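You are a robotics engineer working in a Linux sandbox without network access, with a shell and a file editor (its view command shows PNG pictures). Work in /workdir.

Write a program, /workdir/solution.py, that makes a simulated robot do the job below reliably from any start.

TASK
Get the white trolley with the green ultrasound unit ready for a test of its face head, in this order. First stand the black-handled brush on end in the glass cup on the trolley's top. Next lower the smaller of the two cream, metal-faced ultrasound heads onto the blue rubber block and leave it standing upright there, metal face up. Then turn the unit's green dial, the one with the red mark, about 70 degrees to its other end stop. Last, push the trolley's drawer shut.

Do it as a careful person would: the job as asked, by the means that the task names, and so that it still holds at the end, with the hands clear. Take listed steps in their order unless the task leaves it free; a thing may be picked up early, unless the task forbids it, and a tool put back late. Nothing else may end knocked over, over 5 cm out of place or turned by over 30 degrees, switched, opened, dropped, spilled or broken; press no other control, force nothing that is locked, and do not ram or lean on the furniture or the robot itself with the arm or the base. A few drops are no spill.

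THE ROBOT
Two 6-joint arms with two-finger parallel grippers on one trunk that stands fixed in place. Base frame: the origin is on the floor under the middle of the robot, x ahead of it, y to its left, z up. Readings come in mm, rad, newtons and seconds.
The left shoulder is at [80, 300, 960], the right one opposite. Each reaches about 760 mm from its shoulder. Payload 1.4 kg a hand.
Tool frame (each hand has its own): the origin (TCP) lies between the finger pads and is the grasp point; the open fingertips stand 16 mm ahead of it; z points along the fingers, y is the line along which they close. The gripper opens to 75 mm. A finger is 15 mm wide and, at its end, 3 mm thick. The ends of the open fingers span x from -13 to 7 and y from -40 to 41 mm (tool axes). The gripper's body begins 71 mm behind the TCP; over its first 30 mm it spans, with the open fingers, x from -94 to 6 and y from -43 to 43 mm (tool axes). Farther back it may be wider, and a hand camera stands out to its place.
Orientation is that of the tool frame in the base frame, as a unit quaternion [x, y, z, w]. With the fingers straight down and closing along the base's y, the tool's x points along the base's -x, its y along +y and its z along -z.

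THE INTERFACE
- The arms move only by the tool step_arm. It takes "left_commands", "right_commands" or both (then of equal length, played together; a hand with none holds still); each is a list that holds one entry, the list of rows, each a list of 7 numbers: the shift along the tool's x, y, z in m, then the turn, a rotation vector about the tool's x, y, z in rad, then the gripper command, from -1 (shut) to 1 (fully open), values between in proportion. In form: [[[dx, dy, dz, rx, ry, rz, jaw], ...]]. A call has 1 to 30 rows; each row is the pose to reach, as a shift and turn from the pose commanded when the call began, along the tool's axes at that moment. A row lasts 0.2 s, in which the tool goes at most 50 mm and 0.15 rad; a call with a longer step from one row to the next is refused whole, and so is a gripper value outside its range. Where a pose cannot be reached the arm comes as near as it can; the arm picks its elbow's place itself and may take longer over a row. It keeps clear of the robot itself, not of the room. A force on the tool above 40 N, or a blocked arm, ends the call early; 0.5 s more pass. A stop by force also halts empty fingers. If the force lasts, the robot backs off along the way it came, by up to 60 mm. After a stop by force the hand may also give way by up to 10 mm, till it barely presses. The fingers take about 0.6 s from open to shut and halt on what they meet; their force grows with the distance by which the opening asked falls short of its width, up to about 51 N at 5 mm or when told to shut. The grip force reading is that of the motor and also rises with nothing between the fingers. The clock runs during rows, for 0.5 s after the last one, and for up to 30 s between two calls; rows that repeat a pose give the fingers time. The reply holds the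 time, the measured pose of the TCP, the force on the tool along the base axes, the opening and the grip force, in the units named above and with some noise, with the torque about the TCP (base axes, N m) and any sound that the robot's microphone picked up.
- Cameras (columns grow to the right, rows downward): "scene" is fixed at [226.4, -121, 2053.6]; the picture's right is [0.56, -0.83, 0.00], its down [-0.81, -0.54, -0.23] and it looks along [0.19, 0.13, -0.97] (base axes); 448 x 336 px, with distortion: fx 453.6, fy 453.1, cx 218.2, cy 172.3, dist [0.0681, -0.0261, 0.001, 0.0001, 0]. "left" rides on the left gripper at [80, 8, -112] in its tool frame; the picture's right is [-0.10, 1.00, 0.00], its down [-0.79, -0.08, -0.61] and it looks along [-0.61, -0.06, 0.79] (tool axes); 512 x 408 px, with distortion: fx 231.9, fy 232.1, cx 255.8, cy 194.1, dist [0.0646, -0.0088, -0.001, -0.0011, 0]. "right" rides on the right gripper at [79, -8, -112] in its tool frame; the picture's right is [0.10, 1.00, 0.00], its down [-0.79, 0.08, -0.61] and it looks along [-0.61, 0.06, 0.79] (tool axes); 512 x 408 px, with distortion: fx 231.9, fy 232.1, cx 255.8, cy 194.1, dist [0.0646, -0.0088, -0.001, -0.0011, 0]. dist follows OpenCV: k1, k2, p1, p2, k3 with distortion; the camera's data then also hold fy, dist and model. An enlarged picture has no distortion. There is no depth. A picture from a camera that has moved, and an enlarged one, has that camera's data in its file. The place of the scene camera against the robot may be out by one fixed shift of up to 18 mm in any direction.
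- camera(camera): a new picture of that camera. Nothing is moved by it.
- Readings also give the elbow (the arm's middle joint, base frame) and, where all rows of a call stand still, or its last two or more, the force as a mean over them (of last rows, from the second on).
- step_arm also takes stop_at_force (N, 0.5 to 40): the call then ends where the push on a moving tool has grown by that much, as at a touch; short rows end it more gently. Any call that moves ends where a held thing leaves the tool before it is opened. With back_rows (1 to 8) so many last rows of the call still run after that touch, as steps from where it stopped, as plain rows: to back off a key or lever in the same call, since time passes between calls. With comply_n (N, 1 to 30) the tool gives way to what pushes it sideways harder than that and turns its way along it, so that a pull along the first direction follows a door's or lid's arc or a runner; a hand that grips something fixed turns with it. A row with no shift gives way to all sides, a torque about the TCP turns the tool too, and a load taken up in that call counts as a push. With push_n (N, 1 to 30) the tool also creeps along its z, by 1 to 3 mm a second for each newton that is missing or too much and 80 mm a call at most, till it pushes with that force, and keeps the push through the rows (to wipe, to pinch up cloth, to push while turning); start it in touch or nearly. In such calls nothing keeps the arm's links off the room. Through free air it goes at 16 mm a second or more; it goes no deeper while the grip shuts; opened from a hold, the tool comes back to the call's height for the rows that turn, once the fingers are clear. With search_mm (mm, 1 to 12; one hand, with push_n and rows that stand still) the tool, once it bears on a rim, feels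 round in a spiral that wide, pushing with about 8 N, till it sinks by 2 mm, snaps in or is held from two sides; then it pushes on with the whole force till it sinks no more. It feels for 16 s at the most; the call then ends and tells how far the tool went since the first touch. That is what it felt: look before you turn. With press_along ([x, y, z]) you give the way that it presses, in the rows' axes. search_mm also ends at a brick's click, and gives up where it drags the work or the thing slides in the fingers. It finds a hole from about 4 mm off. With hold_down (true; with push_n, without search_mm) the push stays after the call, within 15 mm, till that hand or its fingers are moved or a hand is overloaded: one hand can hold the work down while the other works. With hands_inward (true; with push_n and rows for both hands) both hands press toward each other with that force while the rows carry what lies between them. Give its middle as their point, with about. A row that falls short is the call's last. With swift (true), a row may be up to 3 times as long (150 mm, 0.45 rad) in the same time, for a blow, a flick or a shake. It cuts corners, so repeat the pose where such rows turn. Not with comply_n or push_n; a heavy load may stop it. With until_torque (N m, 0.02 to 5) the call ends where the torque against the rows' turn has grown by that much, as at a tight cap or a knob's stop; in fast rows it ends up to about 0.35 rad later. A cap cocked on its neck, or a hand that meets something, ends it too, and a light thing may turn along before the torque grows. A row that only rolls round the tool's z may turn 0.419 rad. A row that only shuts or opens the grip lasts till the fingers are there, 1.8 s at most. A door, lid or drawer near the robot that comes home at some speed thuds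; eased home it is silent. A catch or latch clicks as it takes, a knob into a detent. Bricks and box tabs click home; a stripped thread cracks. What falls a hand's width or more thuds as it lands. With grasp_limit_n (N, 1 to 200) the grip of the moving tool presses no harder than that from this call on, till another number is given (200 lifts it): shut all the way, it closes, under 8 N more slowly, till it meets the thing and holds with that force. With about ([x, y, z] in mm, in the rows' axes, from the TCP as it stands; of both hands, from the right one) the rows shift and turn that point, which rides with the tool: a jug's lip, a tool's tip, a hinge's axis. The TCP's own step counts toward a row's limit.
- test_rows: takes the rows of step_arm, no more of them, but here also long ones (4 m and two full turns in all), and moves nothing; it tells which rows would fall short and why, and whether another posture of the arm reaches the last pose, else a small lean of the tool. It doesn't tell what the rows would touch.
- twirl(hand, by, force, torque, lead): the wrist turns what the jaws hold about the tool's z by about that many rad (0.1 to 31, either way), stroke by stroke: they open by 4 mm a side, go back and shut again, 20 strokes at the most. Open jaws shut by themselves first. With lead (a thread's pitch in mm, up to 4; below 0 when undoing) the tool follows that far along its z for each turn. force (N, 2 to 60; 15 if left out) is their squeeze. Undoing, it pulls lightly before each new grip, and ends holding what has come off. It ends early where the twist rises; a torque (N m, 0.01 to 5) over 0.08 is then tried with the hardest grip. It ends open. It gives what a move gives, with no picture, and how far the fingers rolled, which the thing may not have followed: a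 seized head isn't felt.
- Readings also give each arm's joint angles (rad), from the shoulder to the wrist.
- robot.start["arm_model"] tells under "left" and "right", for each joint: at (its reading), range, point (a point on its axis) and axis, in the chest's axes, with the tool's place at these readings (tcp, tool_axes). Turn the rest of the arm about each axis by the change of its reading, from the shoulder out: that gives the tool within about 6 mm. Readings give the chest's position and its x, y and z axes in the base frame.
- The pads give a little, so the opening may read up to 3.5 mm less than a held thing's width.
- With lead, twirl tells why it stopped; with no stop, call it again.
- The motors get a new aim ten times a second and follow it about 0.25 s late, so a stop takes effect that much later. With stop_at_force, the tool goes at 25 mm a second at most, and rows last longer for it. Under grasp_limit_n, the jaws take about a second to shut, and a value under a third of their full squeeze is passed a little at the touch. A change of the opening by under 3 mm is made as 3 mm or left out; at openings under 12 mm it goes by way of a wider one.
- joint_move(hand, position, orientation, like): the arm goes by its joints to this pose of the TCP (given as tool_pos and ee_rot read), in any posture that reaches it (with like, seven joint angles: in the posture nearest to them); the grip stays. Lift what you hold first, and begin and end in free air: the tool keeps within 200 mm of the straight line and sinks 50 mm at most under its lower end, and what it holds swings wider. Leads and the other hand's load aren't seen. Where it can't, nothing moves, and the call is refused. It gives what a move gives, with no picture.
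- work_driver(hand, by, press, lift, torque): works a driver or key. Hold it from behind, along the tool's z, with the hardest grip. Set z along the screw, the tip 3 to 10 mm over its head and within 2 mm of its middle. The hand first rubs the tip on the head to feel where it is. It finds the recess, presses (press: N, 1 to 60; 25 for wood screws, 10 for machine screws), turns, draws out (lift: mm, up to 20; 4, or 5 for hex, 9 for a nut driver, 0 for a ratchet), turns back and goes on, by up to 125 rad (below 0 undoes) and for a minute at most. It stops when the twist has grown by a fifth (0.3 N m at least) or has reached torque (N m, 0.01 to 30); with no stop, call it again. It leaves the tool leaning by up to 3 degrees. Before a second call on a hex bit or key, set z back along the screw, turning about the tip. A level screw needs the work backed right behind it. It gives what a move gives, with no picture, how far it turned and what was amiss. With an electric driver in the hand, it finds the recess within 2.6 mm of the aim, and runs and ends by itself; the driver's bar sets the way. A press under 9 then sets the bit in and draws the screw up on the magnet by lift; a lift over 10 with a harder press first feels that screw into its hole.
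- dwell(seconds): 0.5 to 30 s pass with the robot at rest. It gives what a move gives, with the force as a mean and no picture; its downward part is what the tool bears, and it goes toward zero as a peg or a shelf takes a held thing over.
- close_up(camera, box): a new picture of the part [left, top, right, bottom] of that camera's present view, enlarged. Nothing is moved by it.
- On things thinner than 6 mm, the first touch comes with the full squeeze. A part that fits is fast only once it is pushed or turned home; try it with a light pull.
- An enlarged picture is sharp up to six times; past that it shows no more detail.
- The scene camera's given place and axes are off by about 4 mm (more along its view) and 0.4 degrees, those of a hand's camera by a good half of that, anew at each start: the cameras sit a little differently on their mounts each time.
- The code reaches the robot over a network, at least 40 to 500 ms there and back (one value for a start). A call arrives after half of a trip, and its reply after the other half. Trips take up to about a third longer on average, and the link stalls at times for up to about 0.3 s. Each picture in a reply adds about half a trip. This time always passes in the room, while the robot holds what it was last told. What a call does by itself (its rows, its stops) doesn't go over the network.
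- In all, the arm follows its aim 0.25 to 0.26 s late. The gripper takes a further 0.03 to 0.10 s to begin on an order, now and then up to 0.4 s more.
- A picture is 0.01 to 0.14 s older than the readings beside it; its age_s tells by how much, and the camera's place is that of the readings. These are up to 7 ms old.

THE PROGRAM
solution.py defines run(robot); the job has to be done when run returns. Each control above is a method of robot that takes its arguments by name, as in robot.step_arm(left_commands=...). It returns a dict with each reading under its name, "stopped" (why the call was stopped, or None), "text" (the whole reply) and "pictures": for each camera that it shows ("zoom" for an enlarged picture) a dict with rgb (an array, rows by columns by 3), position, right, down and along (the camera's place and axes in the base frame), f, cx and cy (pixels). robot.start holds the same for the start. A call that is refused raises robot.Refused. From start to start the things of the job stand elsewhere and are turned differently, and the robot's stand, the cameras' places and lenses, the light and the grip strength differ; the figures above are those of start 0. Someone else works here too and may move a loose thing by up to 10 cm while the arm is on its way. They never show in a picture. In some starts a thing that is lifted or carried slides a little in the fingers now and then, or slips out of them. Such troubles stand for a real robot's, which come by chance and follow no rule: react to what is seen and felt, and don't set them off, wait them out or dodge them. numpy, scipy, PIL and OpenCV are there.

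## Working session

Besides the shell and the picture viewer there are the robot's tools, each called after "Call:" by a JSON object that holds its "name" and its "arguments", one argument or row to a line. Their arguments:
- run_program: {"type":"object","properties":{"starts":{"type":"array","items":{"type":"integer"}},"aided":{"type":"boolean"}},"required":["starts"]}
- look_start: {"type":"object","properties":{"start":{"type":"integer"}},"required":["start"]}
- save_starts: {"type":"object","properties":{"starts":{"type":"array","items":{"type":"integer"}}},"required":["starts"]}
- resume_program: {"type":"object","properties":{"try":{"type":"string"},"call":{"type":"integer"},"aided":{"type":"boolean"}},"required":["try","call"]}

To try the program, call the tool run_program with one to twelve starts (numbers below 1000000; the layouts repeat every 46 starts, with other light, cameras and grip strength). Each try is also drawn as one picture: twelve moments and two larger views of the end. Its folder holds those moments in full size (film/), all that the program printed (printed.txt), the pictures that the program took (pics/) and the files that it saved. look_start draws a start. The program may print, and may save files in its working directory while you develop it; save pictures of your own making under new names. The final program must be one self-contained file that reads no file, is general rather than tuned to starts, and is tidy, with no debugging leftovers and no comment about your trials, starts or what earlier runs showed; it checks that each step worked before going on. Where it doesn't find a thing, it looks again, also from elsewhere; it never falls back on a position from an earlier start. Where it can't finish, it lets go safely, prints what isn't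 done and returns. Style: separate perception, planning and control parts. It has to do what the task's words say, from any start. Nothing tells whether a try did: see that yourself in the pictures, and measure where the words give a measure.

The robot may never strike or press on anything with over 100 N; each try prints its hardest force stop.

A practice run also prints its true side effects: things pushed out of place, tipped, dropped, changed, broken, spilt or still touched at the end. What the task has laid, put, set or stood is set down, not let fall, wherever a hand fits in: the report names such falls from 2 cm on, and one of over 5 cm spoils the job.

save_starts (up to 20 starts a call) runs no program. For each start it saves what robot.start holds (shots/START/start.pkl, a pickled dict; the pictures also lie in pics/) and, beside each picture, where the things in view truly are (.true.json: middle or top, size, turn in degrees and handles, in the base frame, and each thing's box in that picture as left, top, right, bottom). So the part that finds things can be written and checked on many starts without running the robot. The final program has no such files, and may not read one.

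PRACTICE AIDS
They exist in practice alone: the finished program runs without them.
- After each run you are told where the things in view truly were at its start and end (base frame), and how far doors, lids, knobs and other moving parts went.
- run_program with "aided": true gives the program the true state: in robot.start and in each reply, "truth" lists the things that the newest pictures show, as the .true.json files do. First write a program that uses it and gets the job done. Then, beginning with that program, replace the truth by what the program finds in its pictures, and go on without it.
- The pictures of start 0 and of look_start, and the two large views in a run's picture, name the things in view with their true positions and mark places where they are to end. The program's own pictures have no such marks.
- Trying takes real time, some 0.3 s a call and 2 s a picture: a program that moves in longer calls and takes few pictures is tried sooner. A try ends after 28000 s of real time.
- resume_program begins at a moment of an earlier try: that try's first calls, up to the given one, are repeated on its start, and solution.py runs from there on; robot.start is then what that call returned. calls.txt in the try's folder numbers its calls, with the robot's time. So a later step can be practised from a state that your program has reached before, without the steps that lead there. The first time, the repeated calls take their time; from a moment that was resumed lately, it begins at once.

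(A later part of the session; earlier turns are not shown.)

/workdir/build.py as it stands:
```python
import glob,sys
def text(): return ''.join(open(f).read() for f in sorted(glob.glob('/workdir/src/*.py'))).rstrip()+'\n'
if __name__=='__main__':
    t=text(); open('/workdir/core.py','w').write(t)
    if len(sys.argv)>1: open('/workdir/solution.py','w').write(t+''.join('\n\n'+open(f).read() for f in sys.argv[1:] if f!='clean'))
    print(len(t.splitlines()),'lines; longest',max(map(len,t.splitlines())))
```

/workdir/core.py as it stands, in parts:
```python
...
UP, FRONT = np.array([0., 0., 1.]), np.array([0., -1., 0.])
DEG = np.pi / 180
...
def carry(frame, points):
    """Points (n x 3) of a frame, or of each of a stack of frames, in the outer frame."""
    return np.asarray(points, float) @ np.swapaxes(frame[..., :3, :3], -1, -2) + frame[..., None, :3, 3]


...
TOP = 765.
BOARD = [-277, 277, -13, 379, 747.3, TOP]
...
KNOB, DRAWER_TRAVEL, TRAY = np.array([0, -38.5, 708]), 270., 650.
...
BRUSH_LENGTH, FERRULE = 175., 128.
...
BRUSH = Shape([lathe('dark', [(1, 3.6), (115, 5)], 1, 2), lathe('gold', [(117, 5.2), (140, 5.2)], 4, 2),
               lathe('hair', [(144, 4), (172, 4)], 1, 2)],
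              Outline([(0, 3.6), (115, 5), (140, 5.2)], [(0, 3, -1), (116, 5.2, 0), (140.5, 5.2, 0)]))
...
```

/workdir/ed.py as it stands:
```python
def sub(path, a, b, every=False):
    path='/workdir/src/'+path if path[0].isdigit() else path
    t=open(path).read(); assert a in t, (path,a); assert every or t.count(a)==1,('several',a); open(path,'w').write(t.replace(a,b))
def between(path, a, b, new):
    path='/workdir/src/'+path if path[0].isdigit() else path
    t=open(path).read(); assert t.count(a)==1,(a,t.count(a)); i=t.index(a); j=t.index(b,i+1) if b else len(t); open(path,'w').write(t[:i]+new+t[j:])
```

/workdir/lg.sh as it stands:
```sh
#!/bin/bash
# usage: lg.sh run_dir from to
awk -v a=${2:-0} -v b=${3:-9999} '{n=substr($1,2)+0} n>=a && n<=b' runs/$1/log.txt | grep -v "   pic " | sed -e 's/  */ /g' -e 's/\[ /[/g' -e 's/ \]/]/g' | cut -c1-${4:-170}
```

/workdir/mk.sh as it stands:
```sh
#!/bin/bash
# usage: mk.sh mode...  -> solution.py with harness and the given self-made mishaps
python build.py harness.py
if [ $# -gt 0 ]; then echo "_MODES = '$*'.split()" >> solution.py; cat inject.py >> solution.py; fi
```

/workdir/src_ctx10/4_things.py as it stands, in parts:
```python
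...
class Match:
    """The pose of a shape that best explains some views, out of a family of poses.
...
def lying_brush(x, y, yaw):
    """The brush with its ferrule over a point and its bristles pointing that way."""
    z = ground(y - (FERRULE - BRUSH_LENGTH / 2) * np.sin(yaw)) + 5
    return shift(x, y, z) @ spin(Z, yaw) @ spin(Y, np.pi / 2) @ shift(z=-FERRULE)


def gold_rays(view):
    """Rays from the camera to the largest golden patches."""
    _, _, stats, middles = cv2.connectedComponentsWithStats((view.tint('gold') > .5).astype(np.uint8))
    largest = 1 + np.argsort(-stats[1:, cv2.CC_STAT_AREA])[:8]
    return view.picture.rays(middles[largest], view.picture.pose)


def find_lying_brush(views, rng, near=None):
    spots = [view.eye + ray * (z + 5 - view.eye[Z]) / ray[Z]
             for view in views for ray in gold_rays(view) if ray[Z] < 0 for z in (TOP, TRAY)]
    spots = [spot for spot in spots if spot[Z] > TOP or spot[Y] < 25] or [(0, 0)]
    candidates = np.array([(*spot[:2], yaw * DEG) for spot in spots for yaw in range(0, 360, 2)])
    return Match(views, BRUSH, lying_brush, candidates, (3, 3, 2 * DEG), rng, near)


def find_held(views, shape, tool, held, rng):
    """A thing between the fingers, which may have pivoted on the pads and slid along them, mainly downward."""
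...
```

Call:
{"name": "run_program", "arguments": {
  "starts": [203,249,208,246],
  "aided": true
}}

```text
start 203: the program ran to its end; ended at 303 s after 129 calls; force stops 0; side effects: none; picture: runs/030_start203/film.png
truly, at the start (base frame, mm): mask brush middle [697.0, 275.0, 770.0], turned 0.0 degrees; stick cup middle [410.0, 465.0, 810.0], turned -90.0 degrees; face ultrasound head middle [542.0, 278.0, 834.0], turned 23.0 degrees; test block middle [420.0, 360.0, 783.0], turned -90.0 degrees; ultrasound unit head dial middle [820.0, 314.0, 853.0], turned to 0.0 degrees (shut 0.0, open 70.0); white trolley drawer middle [650.0, 264.0, 671.0], slid to 100.0 (shut 0.0, open 270.0); ultrasound unit power button middle [555.0, 323.0, 857.0], slid to -0.0 (shut 0.0, open 2.0); eye shield middle [479.0, 324.0, 654.0], turned -4.0 degrees; lip wands box middle [415.0, 560.0, 796.0], turned 0.0 degrees; eye shield middle [481.0, 256.0, 654.0], turned 4.0 degrees; ultrasound unit start button middle [695.0, 323.0, 857.0], slid to -0.0 (shut 0.0, open 2.0); body ultrasound head middle [535.0, 510.0, 1106.0], turned -90.0 degrees; gel pad sachet middle [634.0, 259.0, 651.0], turned -1.0 degrees; gel pad sachet middle [635.0, 394.0, 651.0], turned -1.0 degrees; ultrasound unit middle [695.0, 455.0, 979.0], turned 0.0 degrees; skin prep bottle middle [405.0, 375.0, 481.0], turned -42.0 degrees
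truly, at the end (base frame, mm): mask brush middle [401.0, 480.0, 848.0], turned -59.0 degrees; stick cup middle [410.0, 465.0, 810.0], turned -90.0 degrees; face ultrasound head middle [420.0, 357.0, 870.0], turned 23.0 degrees; test block middle [420.0, 360.0, 783.0], turned -90.0 degrees; ultrasound unit head dial middle [820.0, 314.0, 853.0], turned to 69.4 degrees (shut 0.0, open 70.0); white trolley drawer middle [650.0, 364.0, 671.0], slid to -0.0 (shut 0.0, open 270.0); body ultrasound head middle [535.0, 510.0, 1106.0], turned -90.0 degrees; lip wands box middle [415.0, 560.0, 796.0], turned 0.0 degrees; ultrasound unit power button middle [555.0, 323.0, 857.0], slid to -0.0 (shut 0.0, open 2.0)
truly, parts that move: ultrasound unit head dial turns from 0 (shut) to 70 (open) degrees: 0 at the start, 0 to 70 on the way, 69.4 at the end; white trolley drawer slides from 0 (shut) to 270 (open) mm: 100 at the start, -0 to 100 on the way, -0 at the end; ultrasound unit power button slides from 0 (shut) to 2 (open) mm: -0 at the start, -0 to -0 on the way, -0 at the end; ultrasound unit start button slides from 0 (shut) to 2 (open) mm: -0 at the start, -0 to -0 on the way, -0 at the end
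The job is done.
calls 129 pics 59 452s

start 249: the program ran to its end; ended at 322 s after 148 calls; force stops 0; side effects: none; picture: runs/030_start249/film.png
truly, at the start (base frame, mm): mask brush middle [697.0, 275.0, 770.0], turned 0.0 degrees; stick cup middle [410.0, 465.0, 810.0], turned -90.0 degrees; face ultrasound head middle [542.0, 278.0, 834.0], turned 23.0 degrees; test block middle [420.0, 360.0, 783.0], turned -90.0 degrees; ultrasound unit head dial middle [820.0, 314.0, 853.0], turned to 0.0 degrees (shut 0.0, open 70.0); white trolley drawer middle [650.0, 264.0, 671.0], slid to 100.0 (shut 0.0, open 270.0); eye shield middle [479.0, 324.0, 654.0], turned -4.0 degrees; eye shield middle [481.0, 256.0, 654.0], turned 4.0 degrees; lip wands box middle [415.0, 560.0, 796.0], turned 0.0 degrees; ultrasound unit start button middle [695.0, 323.0, 857.0], slid to -0.0 (shut 0.0, open 2.0); body ultrasound head middle [535.0, 510.0, 1106.0], turned -90.0 degrees; gel pad sachet middle [634.0, 259.0, 651.0], turned -1.0 degrees; gel pad sachet middle [635.0, 394.0, 651.0], turned -1.0 degrees; ultrasound unit middle [695.0, 455.0, 979.0], turned 0.0 degrees; skin prep bottle middle [405.0, 375.0, 481.0], turned -42.0 degrees
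truly, at the end (base frame, mm): mask brush middle [398.0, 478.0, 848.0], turned -52.0 degrees; stick cup middle [410.0, 465.0, 810.0], turned -90.0 degrees; face ultrasound head middle [424.0, 360.0, 870.0], turned 23.0 degrees; test block middle [420.0, 360.0, 783.0], turned -90.0 degrees; ultrasound unit head dial middle [820.0, 314.0, 853.0], turned to 69.2 degrees (shut 0.0, open 70.0); white trolley drawer middle [650.0, 364.0, 671.0], slid to -0.0 (shut 0.0, open 270.0); body ultrasound head middle [535.0, 510.0, 1106.0], turned -90.0 degrees; lip wands box middle [415.0, 560.0, 796.0], turned 0.0 degrees; ultrasound unit power button middle [555.0, 323.0, 857.0], slid to -0.0 (shut 0.0, open 2.0)
truly, parts that move: ultrasound unit head dial turns from 0 (shut) to 70 (open) degrees: 0 at the start, 0 to 70 on the way, 69.2 at the end; white trolley drawer slides from 0 (shut) to 270 (open) mm: 100 at the start, -0 to 100 on the way, -0 at the end; ultrasound unit start button slides from 0 (shut) to 2 (open) mm: -0 at the start, -0 to -0 on the way, -0 at the end; ultrasound unit power button slides from 0 (shut) to 2 (open) mm: -0 at the start, -0 to -0 on the way, -0 at the end
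The job is done.
calls 148 pics 63 497s

start 208: the program ran to its end; ended at 343 s after 148 calls; force stops 0; side effects: none; picture: runs/030_start208/film.png
truly, at the start (base frame, mm): mask brush middle [640.0, 275.0, 770.0], turned 6.0 degrees; stick cup middle [425.0, 459.0, 810.0], turned 180.0 degrees; face ultrasound head middle [460.0, 275.0, 834.0], turned -90.0 degrees; test block middle [420.0, 360.0, 783.0], turned -90.0 degrees; ultrasound unit head dial middle [820.0, 314.0, 853.0], turned to 0.0 degrees (shut 0.0, open 70.0); white trolley drawer middle [650.0, 264.0, 671.0], slid to 100.0 (shut 0.0, open 270.0); ultrasound unit power button middle [555.0, 323.0, 857.0], slid to -0.0 (shut 0.0, open 2.0); eye shield middle [479.0, 324.0, 654.0], turned -4.0 degrees; eye shield middle [481.0, 256.0, 654.0], turned 4.0 degrees; lip wands box middle [415.0, 560.0, 796.0], turned 0.0 degrees; eye shield middle [480.0, 396.0, 654.0], turned 3.0 degrees; ultrasound unit start button middle [695.0, 323.0, 857.0], slid to -0.0 (shut 0.0, open 2.0); body ultrasound head middle [535.0, 510.0, 1106.0], turned -90.0 degrees; gel pad sachet middle [634.0, 259.0, 651.0], turned -1.0 degrees; gel pad sachet middle [635.0, 394.0, 651.0], turned -1.0 degrees; ultrasound unit middle [695.0, 455.0, 979.0], turned 0.0 degrees
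truly, at the end (base frame, mm): mask brush middle [417.0, 475.0, 847.0], turned -58.0 degrees; stick cup middle [425.0, 459.0, 810.0], turned 180.0 degrees; face ultrasound head middle [424.0, 358.0, 870.0], turned -105.0 degrees; test block middle [420.0, 360.0, 783.0], turned -90.0 degrees; ultrasound unit head dial middle [820.0, 314.0, 853.0], turned to 69.5 degrees (shut 0.0, open 70.0); white trolley drawer middle [650.0, 364.0, 671.0], slid to -0.0 (shut 0.0, open 270.0); body ultrasound head middle [535.0, 510.0, 1106.0], turned -90.0 degrees; lip wands box middle [415.0, 560.0, 796.0], turned 0.0 degrees; ultrasound unit power button middle [555.0, 323.0, 857.0], slid to -0.0 (shut 0.0, open 2.0)
truly, parts that move: ultrasound unit head dial turns from 0 (shut) to 70 (open) degrees: 0 at the start, 0 to 70 on the way, 69.5 at the end; white trolley drawer slides from 0 (shut) to 270 (open) mm: 100 at the start, -0 to 100 on the way, -0 at the end; ultrasound unit power button slides from 0 (shut) to 2 (open) mm: -0 at the start, -0 to -0 on the way, -0 at the end; ultrasound unit start button slides from 0 (shut) to 2 (open) mm: -0 at the start, -0 to -0 on the way, -0 at the end
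The job is done.
calls 148 pics 64 513s

start 246: the program ran to its end; ended at 333 s after 187 calls; force stops 0; side effects: none; picture: runs/030_start246/film.png
truly, at the start (base frame, mm): mask brush middle [647.0, 325.0, 770.0], turned 0.0 degrees; stick cup middle [351.0, 517.0, 810.0], turned 151.0 degrees; face ultrasound head middle [410.0, 325.0, 834.0], turned -90.0 degrees; test block middle [370.0, 410.0, 783.0], turned -90.0 degrees; ultrasound unit head dial middle [770.0, 364.0, 853.0], turned to 0.0 degrees (shut 0.0, open 70.0); white trolley drawer middle [600.0, 314.0, 671.0], slid to 100.0 (shut 0.0, open 270.0); ultrasound unit power button middle [505.0, 373.0, 857.0], slid to -0.0 (shut 0.0, open 2.0); eye shield middle [431.0, 306.0, 654.0], turned 4.0 degrees; eye shield middle [429.0, 374.0, 654.0], turned -4.0 degrees; lip wands box middle [365.0, 610.0, 796.0], turned 0.0 degrees; ultrasound unit start button middle [645.0, 373.0, 857.0], slid to -0.0 (shut 0.0, open 2.0); gel pad sachet middle [584.0, 309.0, 651.0], turned -1.0 degrees; ultrasound unit middle [645.0, 505.0, 979.0], turned 0.0 degrees; body ultrasound head middle [485.0, 560.0, 1106.0], turned -90.0 degrees; skin prep bottle middle [355.0, 425.0, 481.0], turned -42.0 degrees; gel pad sachet middle [679.0, 308.0, 651.0], turned 3.0 degrees
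truly, at the end (base frame, mm): mask brush middle [338.0, 529.0, 849.0], turned -30.0 degrees; stick cup middle [351.0, 517.0, 810.0], turned 151.0 degrees; face ultrasound head middle [373.0, 409.0, 870.0], turned -105.0 degrees; test block middle [370.0, 410.0, 783.0], turned -90.0 degrees; ultrasound unit head dial middle [770.0, 364.0, 853.0], turned to 69.3 degrees (shut 0.0, open 70.0); white trolley drawer middle [600.0, 414.0, 671.0], slid to -0.0 (shut 0.0, open 270.0); body ultrasound head middle [485.0, 560.0, 1106.0], turned -90.0 degrees; ultrasound unit power button middle [505.0, 373.0, 857.0], slid to -0.0 (shut 0.0, open 2.0); lip wands box middle [365.0, 610.0, 796.0], turned 0.0 degrees; ultrasound unit middle [645.0, 505.0, 979.0], turned 0.0 degrees; ultrasound unit start button middle [645.0, 373.0, 857.0], slid to -0.0 (shut 0.0, open 2.0); eye shield middle [431.0, 417.0, 654.0], turned 4.0 degrees; eye shield middle [429.0, 484.0, 654.0], turned -4.0 degrees
truly, parts that move: ultrasound unit head dial turns from 0 (shut) to 70 (open) degrees: 0 at the start, 0 to 70 on the way, 69.3 at the end; white trolley drawer slides from 0 (shut) to 270 (open) mm: 100 at the start, -0 to 100 on the way, -0 at the end; ultrasound unit power button slides from 0 (shut) to 2 (open) mm: -0 at the start, -0 to -0 on the way, -0 at the end; ultrasound unit start button slides from 0 (shut) to 2 (open) mm: -0 at the start, -0 to -0 on the way, -0 at the end
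Setback: test: put further off by 50
The job is done.
calls 187 pics 88 493s
```

```bash
cd /workdir && for s in 203 208; do echo == $s; ./lg.sh 030_start$s 33 47 170 | grep -v "align\|plan_view\|settle\|find_" | cut -c1-130; done; echo; grep "pinch_brush\|drag" runs/030_start246/log.txt;  ./lg.sh 030_start246 100 175 170 | grep  "dial\|find_mark\|REPLY" | cut -c1-110 | grep -v "plan_dial None"
```

```text
== 203
[33] line left at [-5.5 -0.1 798.9] miss [1. 0.2 -0.6] [0.2 0.1 0.1] w28.5 F[-6.1 1.7 1.5] 4.0s
[35] line left at [1.7 4.3 787.3] miss [3.3 -1.4 6.5] [-0.1 -0.8 0.2] w28.5 F[-7.5 1. 3.1] 2.6s
[36] TRUE mask brush ((48, 11, 770), 0, 0)
[36] grip (15,) left at [4.2 5.1 785.7] w14.5 F[-5.2 0.2 1.3] 
[37] TRUE mask brush ((48, 10, 770), 1, 0)
[37] line left at [3.5 5.4 783.7] miss [5. -0.2 2.9] [-0.2 -1.2 -0.3] w14.4 F[5.4 -2.4 4.5] 2.6s
[38] TRUE mask brush ((47, 21, 772), 15, 20)
[38] grip (0, 35) left at [3.5 5.9 784.1] w8.1 F[-2. 1.4 3.6] 2.3s
[39] TRUE mask brush ((22, 3, 823), 15, 21)
[39] line left at [-20.7 -12.2 838.6] miss [1.3 -0.3 -9.2] [-0. 0.4 -0.2] w8.1 F[11.7 -2.2 -0.7] 4.6s
[39] pinch_brush bd1 Plan(c5.4 clr11 p[1.6 3.4 782.9] z[55.5 41.7 -72.]) 35.5s
[39] INJECT far
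[40] TRUE mask brush ((-260, 88, 1008), -29, 57)
[41] TRUE mask brush ((-249, 220, 971), -58, 81)
[41] travel left at [-256.8 215.3 1016.7] miss [-0.3 -0.5 -2.3] [-0.1 0.3 -0.1] w8.1 F[1.9 -1.9 1.1] dq [-0.1 0.1 0.3 0.1 -0. 0.] 
[44] TRUE mask brush ((-245, 209, 862), -60, 79)
[44] line left at [-251. 204.7 907.9] miss [-0.5 0.1 -0.3] [-0.3 -0.1 -0.1] w8.1 F[-0.2 1.4 2.1] 7.7s
[45] TRUE mask brush ((-249, 216, 848), -59, 68)
[45] grip (28.0,) left at [-251.3 205.1 907.9] w28.1 F[-1. 1.3 2.4] 
== 208
[34] line left at [-36.5 5.2 785.6] miss [1.2 0.5 4.6] [-0.2 -0.3 -0.] w28.1 F[-7.6 0.8 1.4] 2.9s
[35] TRUE mask brush ((-9, 11, 770), 6, 0)
[35] grip (15,) left at [-35.5 4.7 784.3] w15.2 F[-2.9 -0.3 1.] 
[36] TRUE mask brush ((-9, 10, 770), 6, 0)
[36] line left at [-35.7 4.3 783.4] miss [2.1 -0.5 2.4] [-0.2 -0.1 -0.3] w15.0 F[5. -2.3 5.4] 2.4s
[37] TRUE mask brush ((-10, 15, 771), 21, 10)
[37] grip (0, 35) left at [-35.2 4. 782.7] w8.2 F[-2.6 0.1 4.5] 2.3s
[38] TRUE mask brush ((-29, 2, 834), 21, 10)
[38] line left at [-53.3 -9. 847.3] miss [-1. -1.1 -3.1] [0. 0.7 -0.2] w8.2 F[0.2 0.8 -2.4] 5.0s
[38] pinch_brush bd1 Plan(c2.4 clr16 p[-38.1 4.6 783.] z[41.7 31.4 -85.3]) 35.4s
[38] INJECT far
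[39] TRUE mask brush ((-205, 21, 1033), -37, 57)
[40] TRUE mask brush ((-234, 212, 972), -59, 80)
[40] travel left at [-240.3 205.7 1000.7] miss [-0.2 -0.2 -0.4] [0.1 0.3 0.] w8.2 F[3.3 -1.1 0.7] dq [-0. -0.1 -0.1 -0.2 0.1 -0.] 
[44] TRUE mask brush ((-230, 201, 861), -59, 80)
[44] line left at [-234.4 194.7 889.4] miss [-0.4 -1.5 -1.5] [-0.3 0. 0.1] w8.2 F[0.2 -0.3 2.3] 8.8s
[45] TRUE mask brush ((-233, 211, 847), -58, 62)
[45] grip (28.0,) left at [-235.1 194.4 889.3] w28.1 F[-0.6 0.6 1.6] 

[42] pinch_brush bd1 Plan(c2.2 clr20 p[  2.9   6.  783. ] z[ 44.2  27.9 -85.3]) 32.9s
[63] pinch_brush bd1 Plan(c1.2 clr21 p[ 52.5   6.9 783. ] z[ 44.2  27.9 -85.3]) 26.9s
[123] find_mark -0.53 
[123] plan_dial Plan(c7.2 clr7 p[142. -3.9 862.8] z[47.2 86.6 -16.6]) 
[133] TRUE ultrasound unit head dial 28.9
[135] TRUE ultrasound unit head dial 26.6
[140] find_mark -0.15 
[140] plan_dial Plan(c6.0 clr7 p[142.5 -3.9 864.] z[46.4 86.6 -18.6]) 
[147] TRUE ultrasound unit head dial 26.5
[148] TRUE ultrasound unit head dial 58.3
[150] TRUE ultrasound unit head dial 58.2
[154] find_mark 0.40 
[154] plan_dial Plan(c2.0 clr7 p[142.5 -3.9 864.] z[46.4 86.6 -18.6]) 
[161] TRUE ultrasound unit head dial 58.0
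[162] REPLY None click []
[162] TRUE ultrasound unit head dial 70.0
[164] TRUE ultrasound unit head dial 69.3
[168] find_mark 0.60 
[174] REPLY None click []
```

```bash
cd /workdir && cat >> inject.py <<'E'
if 'end' in _MODES:
    _pbp = plan_brush_pick
    def plan_brush_pick(planner, brush, along, tilt, flip, skew=0.):
        return _pbp(planner, brush, along, tilt, flip, skew) if along < 25 and tilt < -45 * DEG and (skew > .4 or brush[Y, Z] > .2) else None
E
./mk.sh end
```

```text
2166 lines; longest 120
```

Call:
{"name": "run_program", "arguments": {
  "starts": [292,295,200],
  "aided": true
}}

```text
start 292: the program ran to its end; ended at 423 s after 230 calls; force stops 0; side effects: none; picture: runs/031_start292/film.png
truly, at the start (base frame, mm): mask brush middle [647.0, 325.0, 770.0], turned 0.0 degrees; stick cup middle [351.0, 517.0, 810.0], turned 151.0 degrees; face ultrasound head middle [410.0, 325.0, 834.0], turned -90.0 degrees; test block middle [370.0, 410.0, 783.0], turned -90.0 degrees; ultrasound unit head dial middle [770.0, 364.0, 853.0], turned to 0.0 degrees (shut 0.0, open 70.0); white trolley drawer middle [600.0, 314.0, 671.0], slid to 100.0 (shut 0.0, open 270.0); ultrasound unit power button middle [505.0, 373.0, 857.0], slid to -0.0 (shut 0.0, open 2.0); eye shield middle [431.0, 306.0, 654.0], turned 4.0 degrees; eye shield middle [429.0, 374.0, 654.0], turned -4.0 degrees; lip wands box middle [365.0, 610.0, 796.0], turned 0.0 degrees; ultrasound unit start button middle [645.0, 373.0, 857.0], slid to -0.0 (shut 0.0, open 2.0); gel pad sachet middle [584.0, 309.0, 651.0], turned -1.0 degrees; body ultrasound head middle [485.0, 560.0, 1106.0], turned -90.0 degrees; ultrasound unit middle [645.0, 505.0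, 979.0], turned 0.0 degrees; skin prep bottle middle [355.0, 425.0, 481.0], turned -42.0 degrees; gel pad sachet middle [679.0, 308.0, 651.0], turned 3.0 degrees
truly, at the end (base frame, mm): mask brush middle [344.0, 524.0, 847.0], turned -60.0 degrees; stick cup middle [354.0, 510.0, 810.0], turned 150.0 degrees; face ultrasound head middle [373.0, 410.0, 870.0], turned -105.0 degrees; test block middle [370.0, 410.0, 783.0], turned -90.0 degrees; ultrasound unit head dial middle [770.0, 364.0, 853.0], turned to 70.0 degrees (shut 0.0, open 70.0); white trolley drawer middle [600.0, 414.0, 671.0], slid to -0.0 (shut 0.0, open 270.0); body ultrasound head middle [485.0, 560.0, 1106.0], turned -90.0 degrees; ultrasound unit power button middle [505.0, 373.0, 857.0], slid to -0.0 (shut 0.0, open 2.0); lip wands box middle [365.0, 610.0, 796.0], turned 0.0 degrees; ultrasound unit middle [645.0, 505.0, 979.0], turned 0.0 degrees; ultrasound unit start button middle [645.0, 373.0, 857.0], slid to -0.0 (shut 0.0, open 2.0); eye shield middle [431.0, 417.0, 654.0], turned 4.0 degrees; eye shield middle [429.0, 486.0, 654.0], turned -4.0 degrees
truly, parts that move: ultrasound unit head dial turns from 0 (shut) to 70 (open) degrees: 0 at the start, 0 to 70 on the way, 70 at the end; white trolley drawer slides from 0 (shut) to 270 (open) mm: 100 at the start, -0 to 100 on the way, -0 at the end; ultrasound unit power button slides from 0 (shut) to 2 (open) mm: -0 at the start, -0 to -0 on the way, -0 at the end; ultrasound unit start button slides from 0 (shut) to 2 (open) mm: -0 at the start, -0 to -0 on the way, -0 at the end
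Setback: the brush has been moved
Setback: the brush has been moved
Setback: the brush has been moved
Setback: the brush has been moved
Setback: the brush has been moved
Setback: the left arm was stopped: stopped in row 10 (left hand): the held thing left the tool; the commanded pose is now the measured one
The job is done.
calls 230 pics 111 549s

start 295: the program ran to its end; ended at 319 s after 166 calls; force stops 0; side effects: none; picture: runs/031_start295/film.png
truly, at the start (base frame, mm): mask brush middle [697.0, 275.0, 770.0], turned 0.0 degrees; stick cup middle [410.0, 465.0, 810.0], turned -90.0 degrees; face ultrasound head middle [542.0, 278.0, 834.0], turned 23.0 degrees; test block middle [420.0, 360.0, 783.0], turned -90.0 degrees; ultrasound unit head dial middle [820.0, 314.0, 853.0], turned to 0.0 degrees (shut 0.0, open 70.0); white trolley drawer middle [650.0, 264.0, 671.0], slid to 100.0 (shut 0.0, open 270.0); eye shield middle [479.0, 324.0, 654.0], turned -4.0 degrees; eye shield middle [481.0, 256.0, 654.0], turned 4.0 degrees; lip wands box middle [415.0, 560.0, 796.0], turned 0.0 degrees; eye shield middle [480.0, 396.0, 654.0], turned 3.0 degrees; ultrasound unit start button middle [695.0, 323.0, 857.0], slid to -0.0 (shut 0.0, open 2.0); body ultrasound head middle [535.0, 510.0, 1106.0], turned -90.0 degrees; gel pad sachet middle [634.0, 259.0, 651.0], turned -1.0 degrees; gel pad sachet middle [635.0, 394.0, 651.0], turned -1.0 degrees; ultrasound unit middle [695.0, 455.0, 979.0], turned 0.0 degrees; skin prep bottle middle [405.0, 375.0, 481.0], turned -42.0 degrees
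truly, at the end (base frame, mm): mask brush middle [696.0, 298.0, 770.0], turned -8.0 degrees; stick cup middle [410.0, 465.0, 810.0], turned -90.0 degrees; face ultrasound head middle [542.0, 278.0, 834.0], turned 23.0 degrees; test block middle [420.0, 360.0, 783.0], turned -90.0 degrees; ultrasound unit head dial middle [820.0, 314.0, 853.0], turned to 0.0 degrees (shut 0.0, open 70.0); white trolley drawer middle [650.0, 213.0, 671.0], slid to 151.2 (shut 0.0, open 270.0); body ultrasound head middle [535.0, 510.0, 1106.0], turned -90.0 degrees; lip wands box middle [415.0, 560.0, 796.0], turned 0.0 degrees; ultrasound unit power button middle [555.0, 323.0, 857.0], slid to -0.0 (shut 0.0, open 2.0)
truly, parts that move: ultrasound unit head dial turns from 0 (shut) to 70 (open) degrees: 0 at the start, 0 to 0 on the way, 0 at the end; white trolley drawer slides from 0 (shut) to 270 (open) mm: 100 at the start, 100 to 151.2 on the way, 151.2 at the end; ultrasound unit start button slides from 0 (shut) to 2 (open) mm: -0 at the start, -0 to -0 on the way, -0 at the end; ultrasound unit power button slides from 0 (shut) to 2 (open) mm: -0 at the start, -0 to -0 on the way, -0 at the end
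Setback: the brush is not in the fingers
Setback: the brush is not in the fingers
Stopped: the brush could not be brought within reach. Not done: stand the brush in the cup; set the face head on the block; turn the dial; shut the drawer; see that it all still holds
calls 166 pics 75 381s

start 200: the program ran to its end; ended at 274 s after 123 calls; force stops 0; side effects: none; picture: runs/031_start200/film.png
truly, at the start (base frame, mm): mask brush middle [647.0, 325.0, 770.0], turned 0.0 degrees; stick cup middle [351.0, 517.0, 810.0], turned 151.0 degrees; face ultrasound head middle [410.0, 325.0, 834.0], turned -90.0 degrees; test block middle [370.0, 410.0, 783.0], turned -90.0 degrees; ultrasound unit head dial middle [770.0, 364.0, 853.0], turned to 0.0 degrees (shut 0.0, open 70.0); white trolley drawer middle [600.0, 314.0, 671.0], slid to 100.0 (shut 0.0, open 270.0); ultrasound unit power button middle [505.0, 373.0, 857.0], slid to -0.0 (shut 0.0, open 2.0); eye shield middle [431.0, 306.0, 654.0], turned 4.0 degrees; eye shield middle [429.0, 374.0, 654.0], turned -4.0 degrees; lip wands box middle [365.0, 610.0, 796.0], turned 0.0 degrees; ultrasound unit start button middle [645.0, 373.0, 857.0], slid to -0.0 (shut 0.0, open 2.0); gel pad sachet middle [584.0, 309.0, 651.0], turned -1.0 degrees; ultrasound unit middle [645.0, 505.0, 979.0], turned 0.0 degrees; body ultrasound head middle [485.0, 560.0, 1106.0], turned -90.0 degrees; skin prep bottle middle [355.0, 425.0, 481.0], turned -42.0 degrees; gel pad sachet middle [679.0, 308.0, 651.0], turned 3.0 degrees
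truly, at the end (base frame, mm): mask brush middle [647.0, 325.0, 770.0], turned 0.0 degrees; stick cup middle [351.0, 517.0, 810.0], turned 151.0 degrees; face ultrasound head middle [410.0, 325.0, 834.0], turned -90.0 degrees; test block middle [370.0, 410.0, 783.0], turned -90.0 degrees; ultrasound unit head dial middle [770.0, 364.0, 853.0], turned to 0.0 degrees (shut 0.0, open 70.0); white trolley drawer middle [600.0, 314.0, 671.0], slid to 100.0 (shut 0.0, open 270.0); body ultrasound head middle [485.0, 560.0, 1106.0], turned -90.0 degrees; ultrasound unit power button middle [505.0, 373.0, 857.0], slid to -0.0 (shut 0.0, open 2.0); lip wands box middle [365.0, 610.0, 796.0], turned 0.0 degrees; ultrasound unit middle [645.0, 505.0, 979.0], turned 0.0 degrees; ultrasound unit start button middle [645.0, 373.0, 857.0], slid to -0.0 (shut 0.0, open 2.0); eye shield middle [430.0, 446.0, 654.0], turned 3.0 degrees; eye shield middle [429.0, 374.0, 654.0], turned -4.0 degrees; eye shield middle [431.0, 306.0, 654.0], turned 4.0 degrees
truly, parts that move: ultrasound unit head dial turns from 0 (shut) to 70 (open) degrees: 0 at the start, 0 to 0 on the way, 0 at the end; white trolley drawer slides from 0 (shut) to 270 (open) mm: 100 at the start, 100 to 100 on the way, 100 at the end; ultrasound unit power button slides from 0 (shut) to 2 (open) mm: -0 at the start, -0 to -0 on the way, -0 at the end; ultrasound unit start button slides from 0 (shut) to 2 (open) mm: -0 at the start, -0 to -0 on the way, -0 at the end
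Setback: the brush has been moved
Setback: the brush has been moved
Setback: the brush has been moved
Setback: the brush has been moved
Setback: the brush has been moved
Setback: the brush has been moved
Setback: the brush has been moved
Setback: the brush has been moved
Setback: the brush has been moved
Setback: the brush has been moved
Stopped: no attempt worked. Not done: stand the brush in the cup; set the face head on the block; turn the dial; shut the drawer; see that it all still holds
calls 123 pics 71 333s
```

```bash
cd /workdir && ./lg.sh 031_start200 24 50 170 | grep "find_ly\|PRINT\|line\|TRUE mask" | cut -c1-130; echo; ./lg.sh 031_start295 27 170 170 | grep -v "align\|plan_view\|settle\|travel\|plan_brush_shift None" | cut -c1-125 | head -70
```

```text
[27] find_lying_brush Match(v[86.81, 11.06, 0.0] z770 s[99 99 99 77] f[99 86 85 80] e1054) 
[31] find_lying_brush Match(v[92.7, 11.73, -0.0] z770 s[99 99 99 45] f[97 62 70 82] e2647) 
[32] line left at [-31.3 1.9 797.4] miss [-0.8 -0.5 1.2] [0. 0. -0.2] w28.0 F[-4.6 -0.9 2.3] 2.8s
[33] find_lying_brush Match(v[104.22, 14.96, 0.01] z770 s[64 91 99 22] f[97 48 49 73] e1158) 
[33] PRINT Setback: the brush has been moved
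[37] find_lying_brush Match(v[90.45, 10.99, -0.01] z770 s[86 99 99 67] f[93 63 83 75] e1435) 
[40] find_lying_brush Match(v[95.1, 12.58, 6.29] z770 s[99 99 99 45] f[97 61 58 80] e2497) 
[41] line left at [-27.1 1.3 797.3] miss [0.1 0.5 0.5] [-0. 0.2 -0.4] w28.0 F[-4.9 -0.4 2.9] 2.7s
[42] find_lying_brush Match(v[105.69, 15.72, 0.02] z770 s[56 77 99 21] f[98 55 47 74] e1125) 
[42] PRINT Setback: the brush has been moved
[47] find_lying_brush Match(v[87.68, 10.56, -0.0] z770 s[99 99 99 77] f[89 89 99 78] e883) 
[50] find_lying_brush Match(v[93.86, 11.85, 6.28] z770 s[99 99 99 45] f[97 60 63 81] e2551) 

[28] find_drawer Match(v[102.09] z708 s[99 99] f[85 99] e724) 
[31] find_lying_brush Match(v[88.49, 11.79, -0.0] z770 s[99 99 99 80] f[97 93 95 83] e2821) 
[33] grip (28.0,) left at [-391.8 151.2 1044.] w27.7 F[0.2 0.1 -3.] 
[35] find_lying_brush Match(v[88.84, 11.41, -0.0] z770 s[99 99 99 52] f[98 71 69 81] e3077) 
[36] line left at [-28.1 -7.8 799.4] miss [1.7 -0.8 1.6] [-0.2 -0.4 -0.3] w27.7 F[-8. 2.4 1.3] 2.6s
[37] find_lying_brush Match(v[8.98, 7.05, 6.19] z770 s[56 35 0 29] f[55 0 0 55] e690) 
[40] find_lying_brush Match(v[88.4, 12.26, 6.29] z770 s[76 99 99 62] f[97 93 98 83] e525) 
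[41] line left at [-22.4 -0.9 786.8] miss [3.5 -2.1 6.9] [-0.1 -0.8 -0.2] w27.5 F[-13.2 3.6 4.3] 2.4s
[42] grip (15,) left at [-22. -0.9 787.2] w14.5 F[-1.3 0.3 1.9] 
[43] TRUE mask brush ((47, 13, 771), 0, 15)
[43] line left at [-21.8 1.9 784.7] miss [4.1 0.7 4.8] [0. -1.3 -0.] w15.0 F[3.5 -2.2 3.7] 2.7s
[44] TRUE mask brush ((48, 18, 770), 2, 0)
[44] grip (0, 35) left at [-25.7 -1.5 779.5] w0.0 F[-3.6 0.7 3.6] 2.0s
[44] PRINT Setback: the brush is not in the fingers
[45] TRUE mask brush ((46, 24, 770), -5, 0)
[45] grip (28.0,) left at [-31.1 7.3 786.1] w27.5 F[-3.7 0. 6.8] 
[49] find_lying_brush Match(v[87.64, 21.8, 6.2] z770 s[91 99 99 36] f[95 76 84 82] e2020) 
[50] grip (28.0,) left at [-60.1 -27.6 806.] w27.9 F[3.8 -2.3 -1.6] 2.4s
[52] find_lying_brush Match(v[86.25, 20.29, -0.1] z770 s[93 99 92 42] f[98 72 80 81] e2639) 
[54] line left at [-32.9 11. 795.1] miss [-0.6 0.7 -2.] [0.1 0.2 -0.1] w27.9 F[-4.4 1.3 1.6] 4.1s
[55] find_lying_brush Match(v[8.92, 8.85, 5.54] z770 s[10 1 7 4] f[94 0 0 73] e268) 
[57] find_lying_brush Match(v[85.78, 21.48, 6.2] z770 s[71 99 99 56] f[87 93 99 83] e461) 
[58] line left at [-24.4 14.8 787.6] miss [3.7 -4.1 8.1] [0.4 -1.2 -0.1] w27.9 F[-10.7 2.5 3.8] 2.7s
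[59] TRUE mask brush ((46, 25, 770), -6, 0)
[59] grip (15,) left at [-24.1 20.4 785.6] w16.7 F[-0.5 -1.2 2.8] 
[60] line left at [-24.8 19.4 783.8] miss [3.3 0.5 4.2] [0.5 -1. 0.4] w16.5 F[0.1 -0.5 5.6] 2.4s
[61] TRUE mask brush ((47, 31, 770), -5, 0)
[61] grip (0, 35) left at [-26.5 17.4 777.8] w0.0 F[-0.3 -1.1 5.2] 2.1s
[61] PRINT Setback: the brush is not in the fingers
[62] TRUE mask brush ((46, 34, 770), -8, 0)
[62] grip (28.0,) left at [-30.7 24.8 786.6] w27.5 F[0.4 -0.6 6.6] 
[67] find_lying_brush Match(v[199.67, -1021.3, 3.95] z655 s[77 99 99 58] f[92 91 0 81] e564) 
[67] plan_drawer_pull Plan(c2.3 clr20 p[-124.1 -135.6 805.5] z[25.9 -0. -96.6]) 
[67] plan_drawer_pull Plan(c7.5 clr12 p[-207.7 -139.7 803.4] z[48.3 25.9 -83.7]) 
[68] grip (0,) left at [-393.3 150. 1042.5] w0.0 F[1.3 0.4 1.4] 3.5s
[70] line left at [-124. -86. 732.6] miss [0.2 -0.4 2.1] [-0.1 -0.2 0.2] w0.0 F[0. 1. 2.5] 3.1s
[71] TRUE white trolley drawer 151.2
[71] line left at [-125.2 -152.3 735.7] miss [-1.1 10.3 5.2] [2.1 0.2 0.3] w0.0 F[-6.8 4.2 3.5] 5.0s
[72] line left at [-125.9 -133.2 799.2] miss [-1.8 -0.9 -6.3] [0.1 0.8 -0.1] w0.0 F[1. 0.2 -1.9] 4.4s
[75] find_drawer Match(v[153.76] z708 s[99 99] f[86 99] e223) 
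[76] find_lying_brush Match(v[0.6, -0.29, -0.06] z770 s[0 0 0 0] f[0 0 0 0] e0) 
[82] find_lying_brush Match(v[500.94, -1530.51, 2.88] z655 s[99 99 99 58] f[26 84 44 56] e944) 
[86] find_lying_brush Match(v[283.12, -1337.28, 0.2] z655 s[99 99 99 79] f[4 27 75 57] e99) 
[90] find_lying_brush Match(v[86.07, 29.78, 6.14] z770 s[99 99 99 45] f[81 82 84 76] e2051) 
[90] plan_brush_drag Plan(c5.6 clr5 p[-26.3 12.9 827.5] z[60.4 72. -34.2]) 
[90] plan_brush_drag None 
[92] grip (0,) left at [-395.4 154.9 1043.1] w0.0 F[2.5 -0.1 1.2] 
[97] find_lying_brush Match(v[85.19, 28.93, 6.13] z770 s[63 99 99 53] f[98 93 99 81] e1160) 
[97] plan_brush_drag Plan(c5.5 clr5 p[-27. 13.6 827.5] z[60.4 72. -34.2]) 
[97] plan_brush_drag None 
[98] grip (0,) left at [-30. -17.4 823.6] w0.0 F[-3.7 0.8 1.4] 2.5s
[100] line left at [-27. 31.3 792.3] miss [0. -0.5 0.9] [0.3 0.1 0.1] w0.0 F[1.4 -0.3 0.7] 2.7s
[101] TRUE mask brush ((46, 34, 771), -8, 2)
[101] line left at [-25.3 38.4 783.1] miss [1.7 -1.5 8.6] [0.3 -1.3 0.2] w0.0 F[0.8 -1.6 2.3] 2.4s
[102] TRUE mask brush ((46, 34, 770), -8, 0)
[102] line left at [-28. 14.3 772.3] miss [-0.9 1.7 -4.1] [-0.3 0.4 -0.] w0.0 F[-5.6 3.1 4.8] 4.0s
[103] line left at [-29.8 14.2 822.6] miss [-2.7 0.6 -4.9] [0.3 0.6 0.1] w0.0 F[5.7 -1.3 -3.1] 2.5s
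[106] find_lying_brush Match(v[86.14, 29.02, 6.14] z770 s[58 99 99 51] f[93 92 98 82] e312) 
[106] plan_brush_drag Plan(c5.3 clr6 p[-26.3 12.9 827.5] z[60.4 72. -34.2]) 
[106] plan_brush_drag None 
[107] grip (0,) left at [-29.8 14.2 822.6] w0.0 F[5.8 -1.9 -2.6] 2.6s
[111] find_lying_brush Match(v[85.21, 29.16, 6.15] z770 s[71 99 99 49] f[98 82 99 81] e1296) 
[111] plan_brush_drag Plan(c4.9 clr7 p[-27.3 12.3 827.5] z[60.4 72. -34.2]) 
[111] plan_brush_drag None 
[112] grip (0,) left at [-26.7 -16.8 829.6] w0.0 F[-5.9 3.6 2.] 2.5s
[115] line left at [-28.6 30.1 790.] miss [-1.3 0.2 -1.5] [0.1 -0. 0.1] w0.0 F[1.1 -0.1 1.8] 4.2s
[116] TRUE mask brush ((46, 34, 771), -8, 2)
[116] line left at [-24.5 37.2 783.5] miss [2.8 -0.7 9.] [-0.2 -1.2 0.1] w0.0 F[-4.6 1. 3.5] 2.4s
[117] TRUE mask brush ((46, 34, 770), -8, 0)
[117] line left at [-29.1 13.9 772.5] miss [-1.8 2.6 -4.] [-0. 0.1 0.3] w0.0 F[-5. 3.9 4.5] 4.1s
```

```bash
cd /workdir && python - <<'E'
from ed import *
between('4_things.py', "def find_lying_brush(", "def find_held(", '''def find_lying_brush(views, rng, near=None):
    """A view along the brush tells little of its place that way, so a known place is given some weight there."""
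    def reluctance(*values):
        return 0 if near is None else 3 * ((lying_brush(*values) - near)[..., :3, 3] @ near[:3, Z]) ** 2

    spots = [view.eye + ray * (z + 5 - view.eye[Z]) / ray[Z]
             for view in views for ray in gold_rays(view) if ray[Z] < 0 for z in (TOP, TRAY)]
    spots = [(x, y) for x, y, z in spots if abs(x) < 320 and -320 < y < (BOARD[3] if z > TOP else 25)]
    spots.append((0, 0) if near is None else carry(near, [FERRULE * UP])[0, :2])
    candidates = np.array([(*spot, yaw * DEG) for spot in spots for yaw in range(0, 360, 2)])
    return Match(views, BRUSH, lying_brush, candidates, (3, 3, 2 * DEG), rng, near, reluctance)


''')
E
./mk.sh end
```

```text
2171 lines; longest 120
```

Call:
{"name": "run_program", "arguments": {
  "starts": [200,254],
  "aided": true
}}

```text
start 200: the program ran to its end; ended at 355 s after 161 calls; force stops 0; side effects: none; picture: runs/032_start200/film.png
truly, at the start (base frame, mm): mask brush middle [647.0, 325.0, 770.0], turned 0.0 degrees; stick cup middle [351.0, 517.0, 810.0], turned 151.0 degrees; face ultrasound head middle [410.0, 325.0, 834.0], turned -90.0 degrees; test block middle [370.0, 410.0, 783.0], turned -90.0 degrees; ultrasound unit head dial middle [770.0, 364.0, 853.0], turned to 0.0 degrees (shut 0.0, open 70.0); white trolley drawer middle [600.0, 314.0, 671.0], slid to 100.0 (shut 0.0, open 270.0); ultrasound unit power button middle [505.0, 373.0, 857.0], slid to -0.0 (shut 0.0, open 2.0); eye shield middle [431.0, 306.0, 654.0], turned 4.0 degrees; eye shield middle [429.0, 374.0, 654.0], turned -4.0 degrees; lip wands box middle [365.0, 610.0, 796.0], turned 0.0 degrees; ultrasound unit start button middle [645.0, 373.0, 857.0], slid to -0.0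 (shut 0.0, open 2.0); gel pad sachet middle [584.0, 309.0, 651.0], turned -1.0 degrees; ultrasound unit middle [645.0, 505.0, 979.0], turned 0.0 degrees; body ultrasound head middle [485.0, 560.0, 1106.0], turned -90.0 degrees; skin prep bottle middle [355.0, 425.0, 481.0], turned -42.0 degrees; gel pad sachet middle [679.0, 308.0, 651.0], turned 3.0 degrees
truly, at the end (base frame, mm): mask brush middle [342.0, 532.0, 847.0], turned -57.0 degrees; stick cup middle [351.0, 517.0, 810.0], turned 151.0 degrees; face ultrasound head middle [375.0, 409.0, 870.0], turned -106.0 degrees; test block middle [370.0, 410.0, 783.0], turned -90.0 degrees; ultrasound unit head dial middle [770.0, 364.0, 853.0], turned to 69.4 degrees (shut 0.0, open 70.0); white trolley drawer middle [600.0, 414.0, 671.0], slid to -0.0 (shut 0.0, open 270.0); body ultrasound head middle [485.0, 560.0, 1106.0], turned -90.0 degrees; ultrasound unit power button middle [505.0, 373.0, 857.0], slid to -0.0 (shut 0.0, open 2.0); lip wands box middle [365.0, 610.0, 796.0], turned 0.0 degrees; ultrasound unit middle [645.0, 505.0, 979.0], turned 0.0 degrees; ultrasound unit start button middle [645.0, 373.0, 857.0], slid to -0.0 (shut 0.0, open 2.0); eye shield middle [431.0, 416.0, 654.0], turned 3.0 degrees; eye shield middle [429.0, 486.0, 654.0], turned -4.0 degrees
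truly, parts that move: ultrasound unit head dial turns from 0 (shut) to 70 (open) degrees: 0 at the start, 0 to 70 on the way, 69.4 at the end; white trolley drawer slides from 0 (shut) to 270 (open) mm: 100 at the start, -0 to 100 on the way, -0 at the end; ultrasound unit power button slides from 0 (shut) to 2 (open) mm: -0 at the start, -0 to -0 on the way, -0 at the end; ultrasound unit start button slides from 0 (shut) to 2 (open) mm: -0 at the start, -0 to -0 on the way, -0 at the end
The job is done.
calls 161 pics 78 490s

start 254: the program ran to its end; ended at 282 s after 125 calls; force stops 0; side effects: none; picture: runs/032_start254/film.png
truly, at the start (base frame, mm): mask brush middle [640.0, 275.0, 770.0], turned 6.0 degrees; stick cup middle [425.0, 459.0, 810.0], turned 180.0 degrees; face ultrasound head middle [460.0, 275.0, 834.0], turned -90.0 degrees; test block middle [420.0, 360.0, 783.0], turned -90.0 degrees; ultrasound unit head dial middle [820.0, 314.0, 853.0], turned to 0.0 degrees (shut 0.0, open 70.0); white trolley drawer middle [650.0, 264.0, 671.0], slid to 100.0 (shut 0.0, open 270.0); ultrasound unit power button middle [555.0, 323.0, 857.0], slid to -0.0 (shut 0.0, open 2.0); eye shield middle [479.0, 324.0, 654.0], turned -4.0 degrees; eye shield middle [481.0, 256.0, 654.0], turned 4.0 degrees; lip wands box middle [415.0, 560.0, 796.0], turned 0.0 degrees; ultrasound unit start button middle [695.0, 323.0, 857.0], slid to -0.0 (shut 0.0, open 2.0); body ultrasound head middle [535.0, 510.0, 1106.0], turned -90.0 degrees; gel pad sachet middle [634.0, 259.0, 651.0], turned -1.0 degrees; ultrasound unit middle [695.0, 455.0, 979.0], turned 0.0 degrees; skin prep bottle middle [405.0, 375.0, 481.0], turned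 -42.0 degrees
truly, at the end (base frame, mm): mask brush middle [413.0, 476.0, 854.0], turned -57.0 degrees; stick cup middle [425.0, 459.0, 810.0], turned 180.0 degrees; face ultrasound head middle [424.0, 360.0, 870.0], turned -105.0 degrees; test block middle [420.0, 360.0, 783.0], turned -90.0 degrees; ultrasound unit head dial middle [820.0, 314.0, 853.0], turned to 69.0 degrees (shut 0.0, open 70.0); white trolley drawer middle [650.0, 364.0, 671.0], slid to 0.0 (shut 0.0, open 270.0); body ultrasound head middle [535.0, 510.0, 1106.0], turned -90.0 degrees; lip wands box middle [415.0, 560.0, 796.0], turned 0.0 degrees; ultrasound unit power button middle [555.0, 323.0, 857.0], slid to -0.0 (shut 0.0, open 2.0); ultrasound unit middle [695.0, 455.0, 979.0], turned 0.0 degrees
truly, parts that move: ultrasound unit head dial turns from 0 (shut) to 70 (open) degrees: 0 at the start, 0 to 69 on the way, 69 at the end; white trolley drawer slides from 0 (shut) to 270 (open) mm: 100 at the start, 0 to 100 on the way, 0 at the end; ultrasound unit power button slides from 0 (shut) to 2 (open) mm: -0 at the start, -0 to -0 on the way, -0 at the end; ultrasound unit start button slides from 0 (shut) to 2 (open) mm: -0 at the start, -0 to -0 on the way, -0 at the end
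The job is done.
calls 125 pics 61 369s
```

```bash
cd /workdir && python build.py clean && head -30 solution.py && tail -5 solution.py && python -m pyflakes solution.py 2>&1 | head
```

```text
2171 lines; longest 120
"""Gets the ultrasound trolley ready: brush into the cup, face head onto the block, dial turned, drawer shut.

Lengths are in mm, angles in rad. All work is done in the trolley's frame: x runs along its front from left to
right, y from its front to its back, z up from the floor. Parts: geometry, models, perception, planning, control, job.
"""
import copy
from collections import namedtuple

import cv2
import numpy as np
from scipy.linalg import block_diag
from scipy.sparse.csgraph import dijkstra
from scipy.spatial.transform import Rotation

# ======================================================================================================================
# Geometry
# ======================================================================================================================

X, Y, Z = 0, 1, 2
UP, FRONT = np.array([0., 0., 1.]), np.array([0., -1., 0.])
DEG = np.pi / 180


def unit(v):
    v = np.asarray(v, float)
    return v / (np.linalg.norm(v, axis=-1, keepdims=True) + 1e-12)


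def length(v):
    return np.linalg.norm(v, axis=-1)
        if job.eyes.calibration:
            job.back_off()
            job.persist(job.clear_hands)
    except failures as trouble:
        print(f'The hands could not be cleared: {trouble}')
python3.13: No module named pyflakes
```

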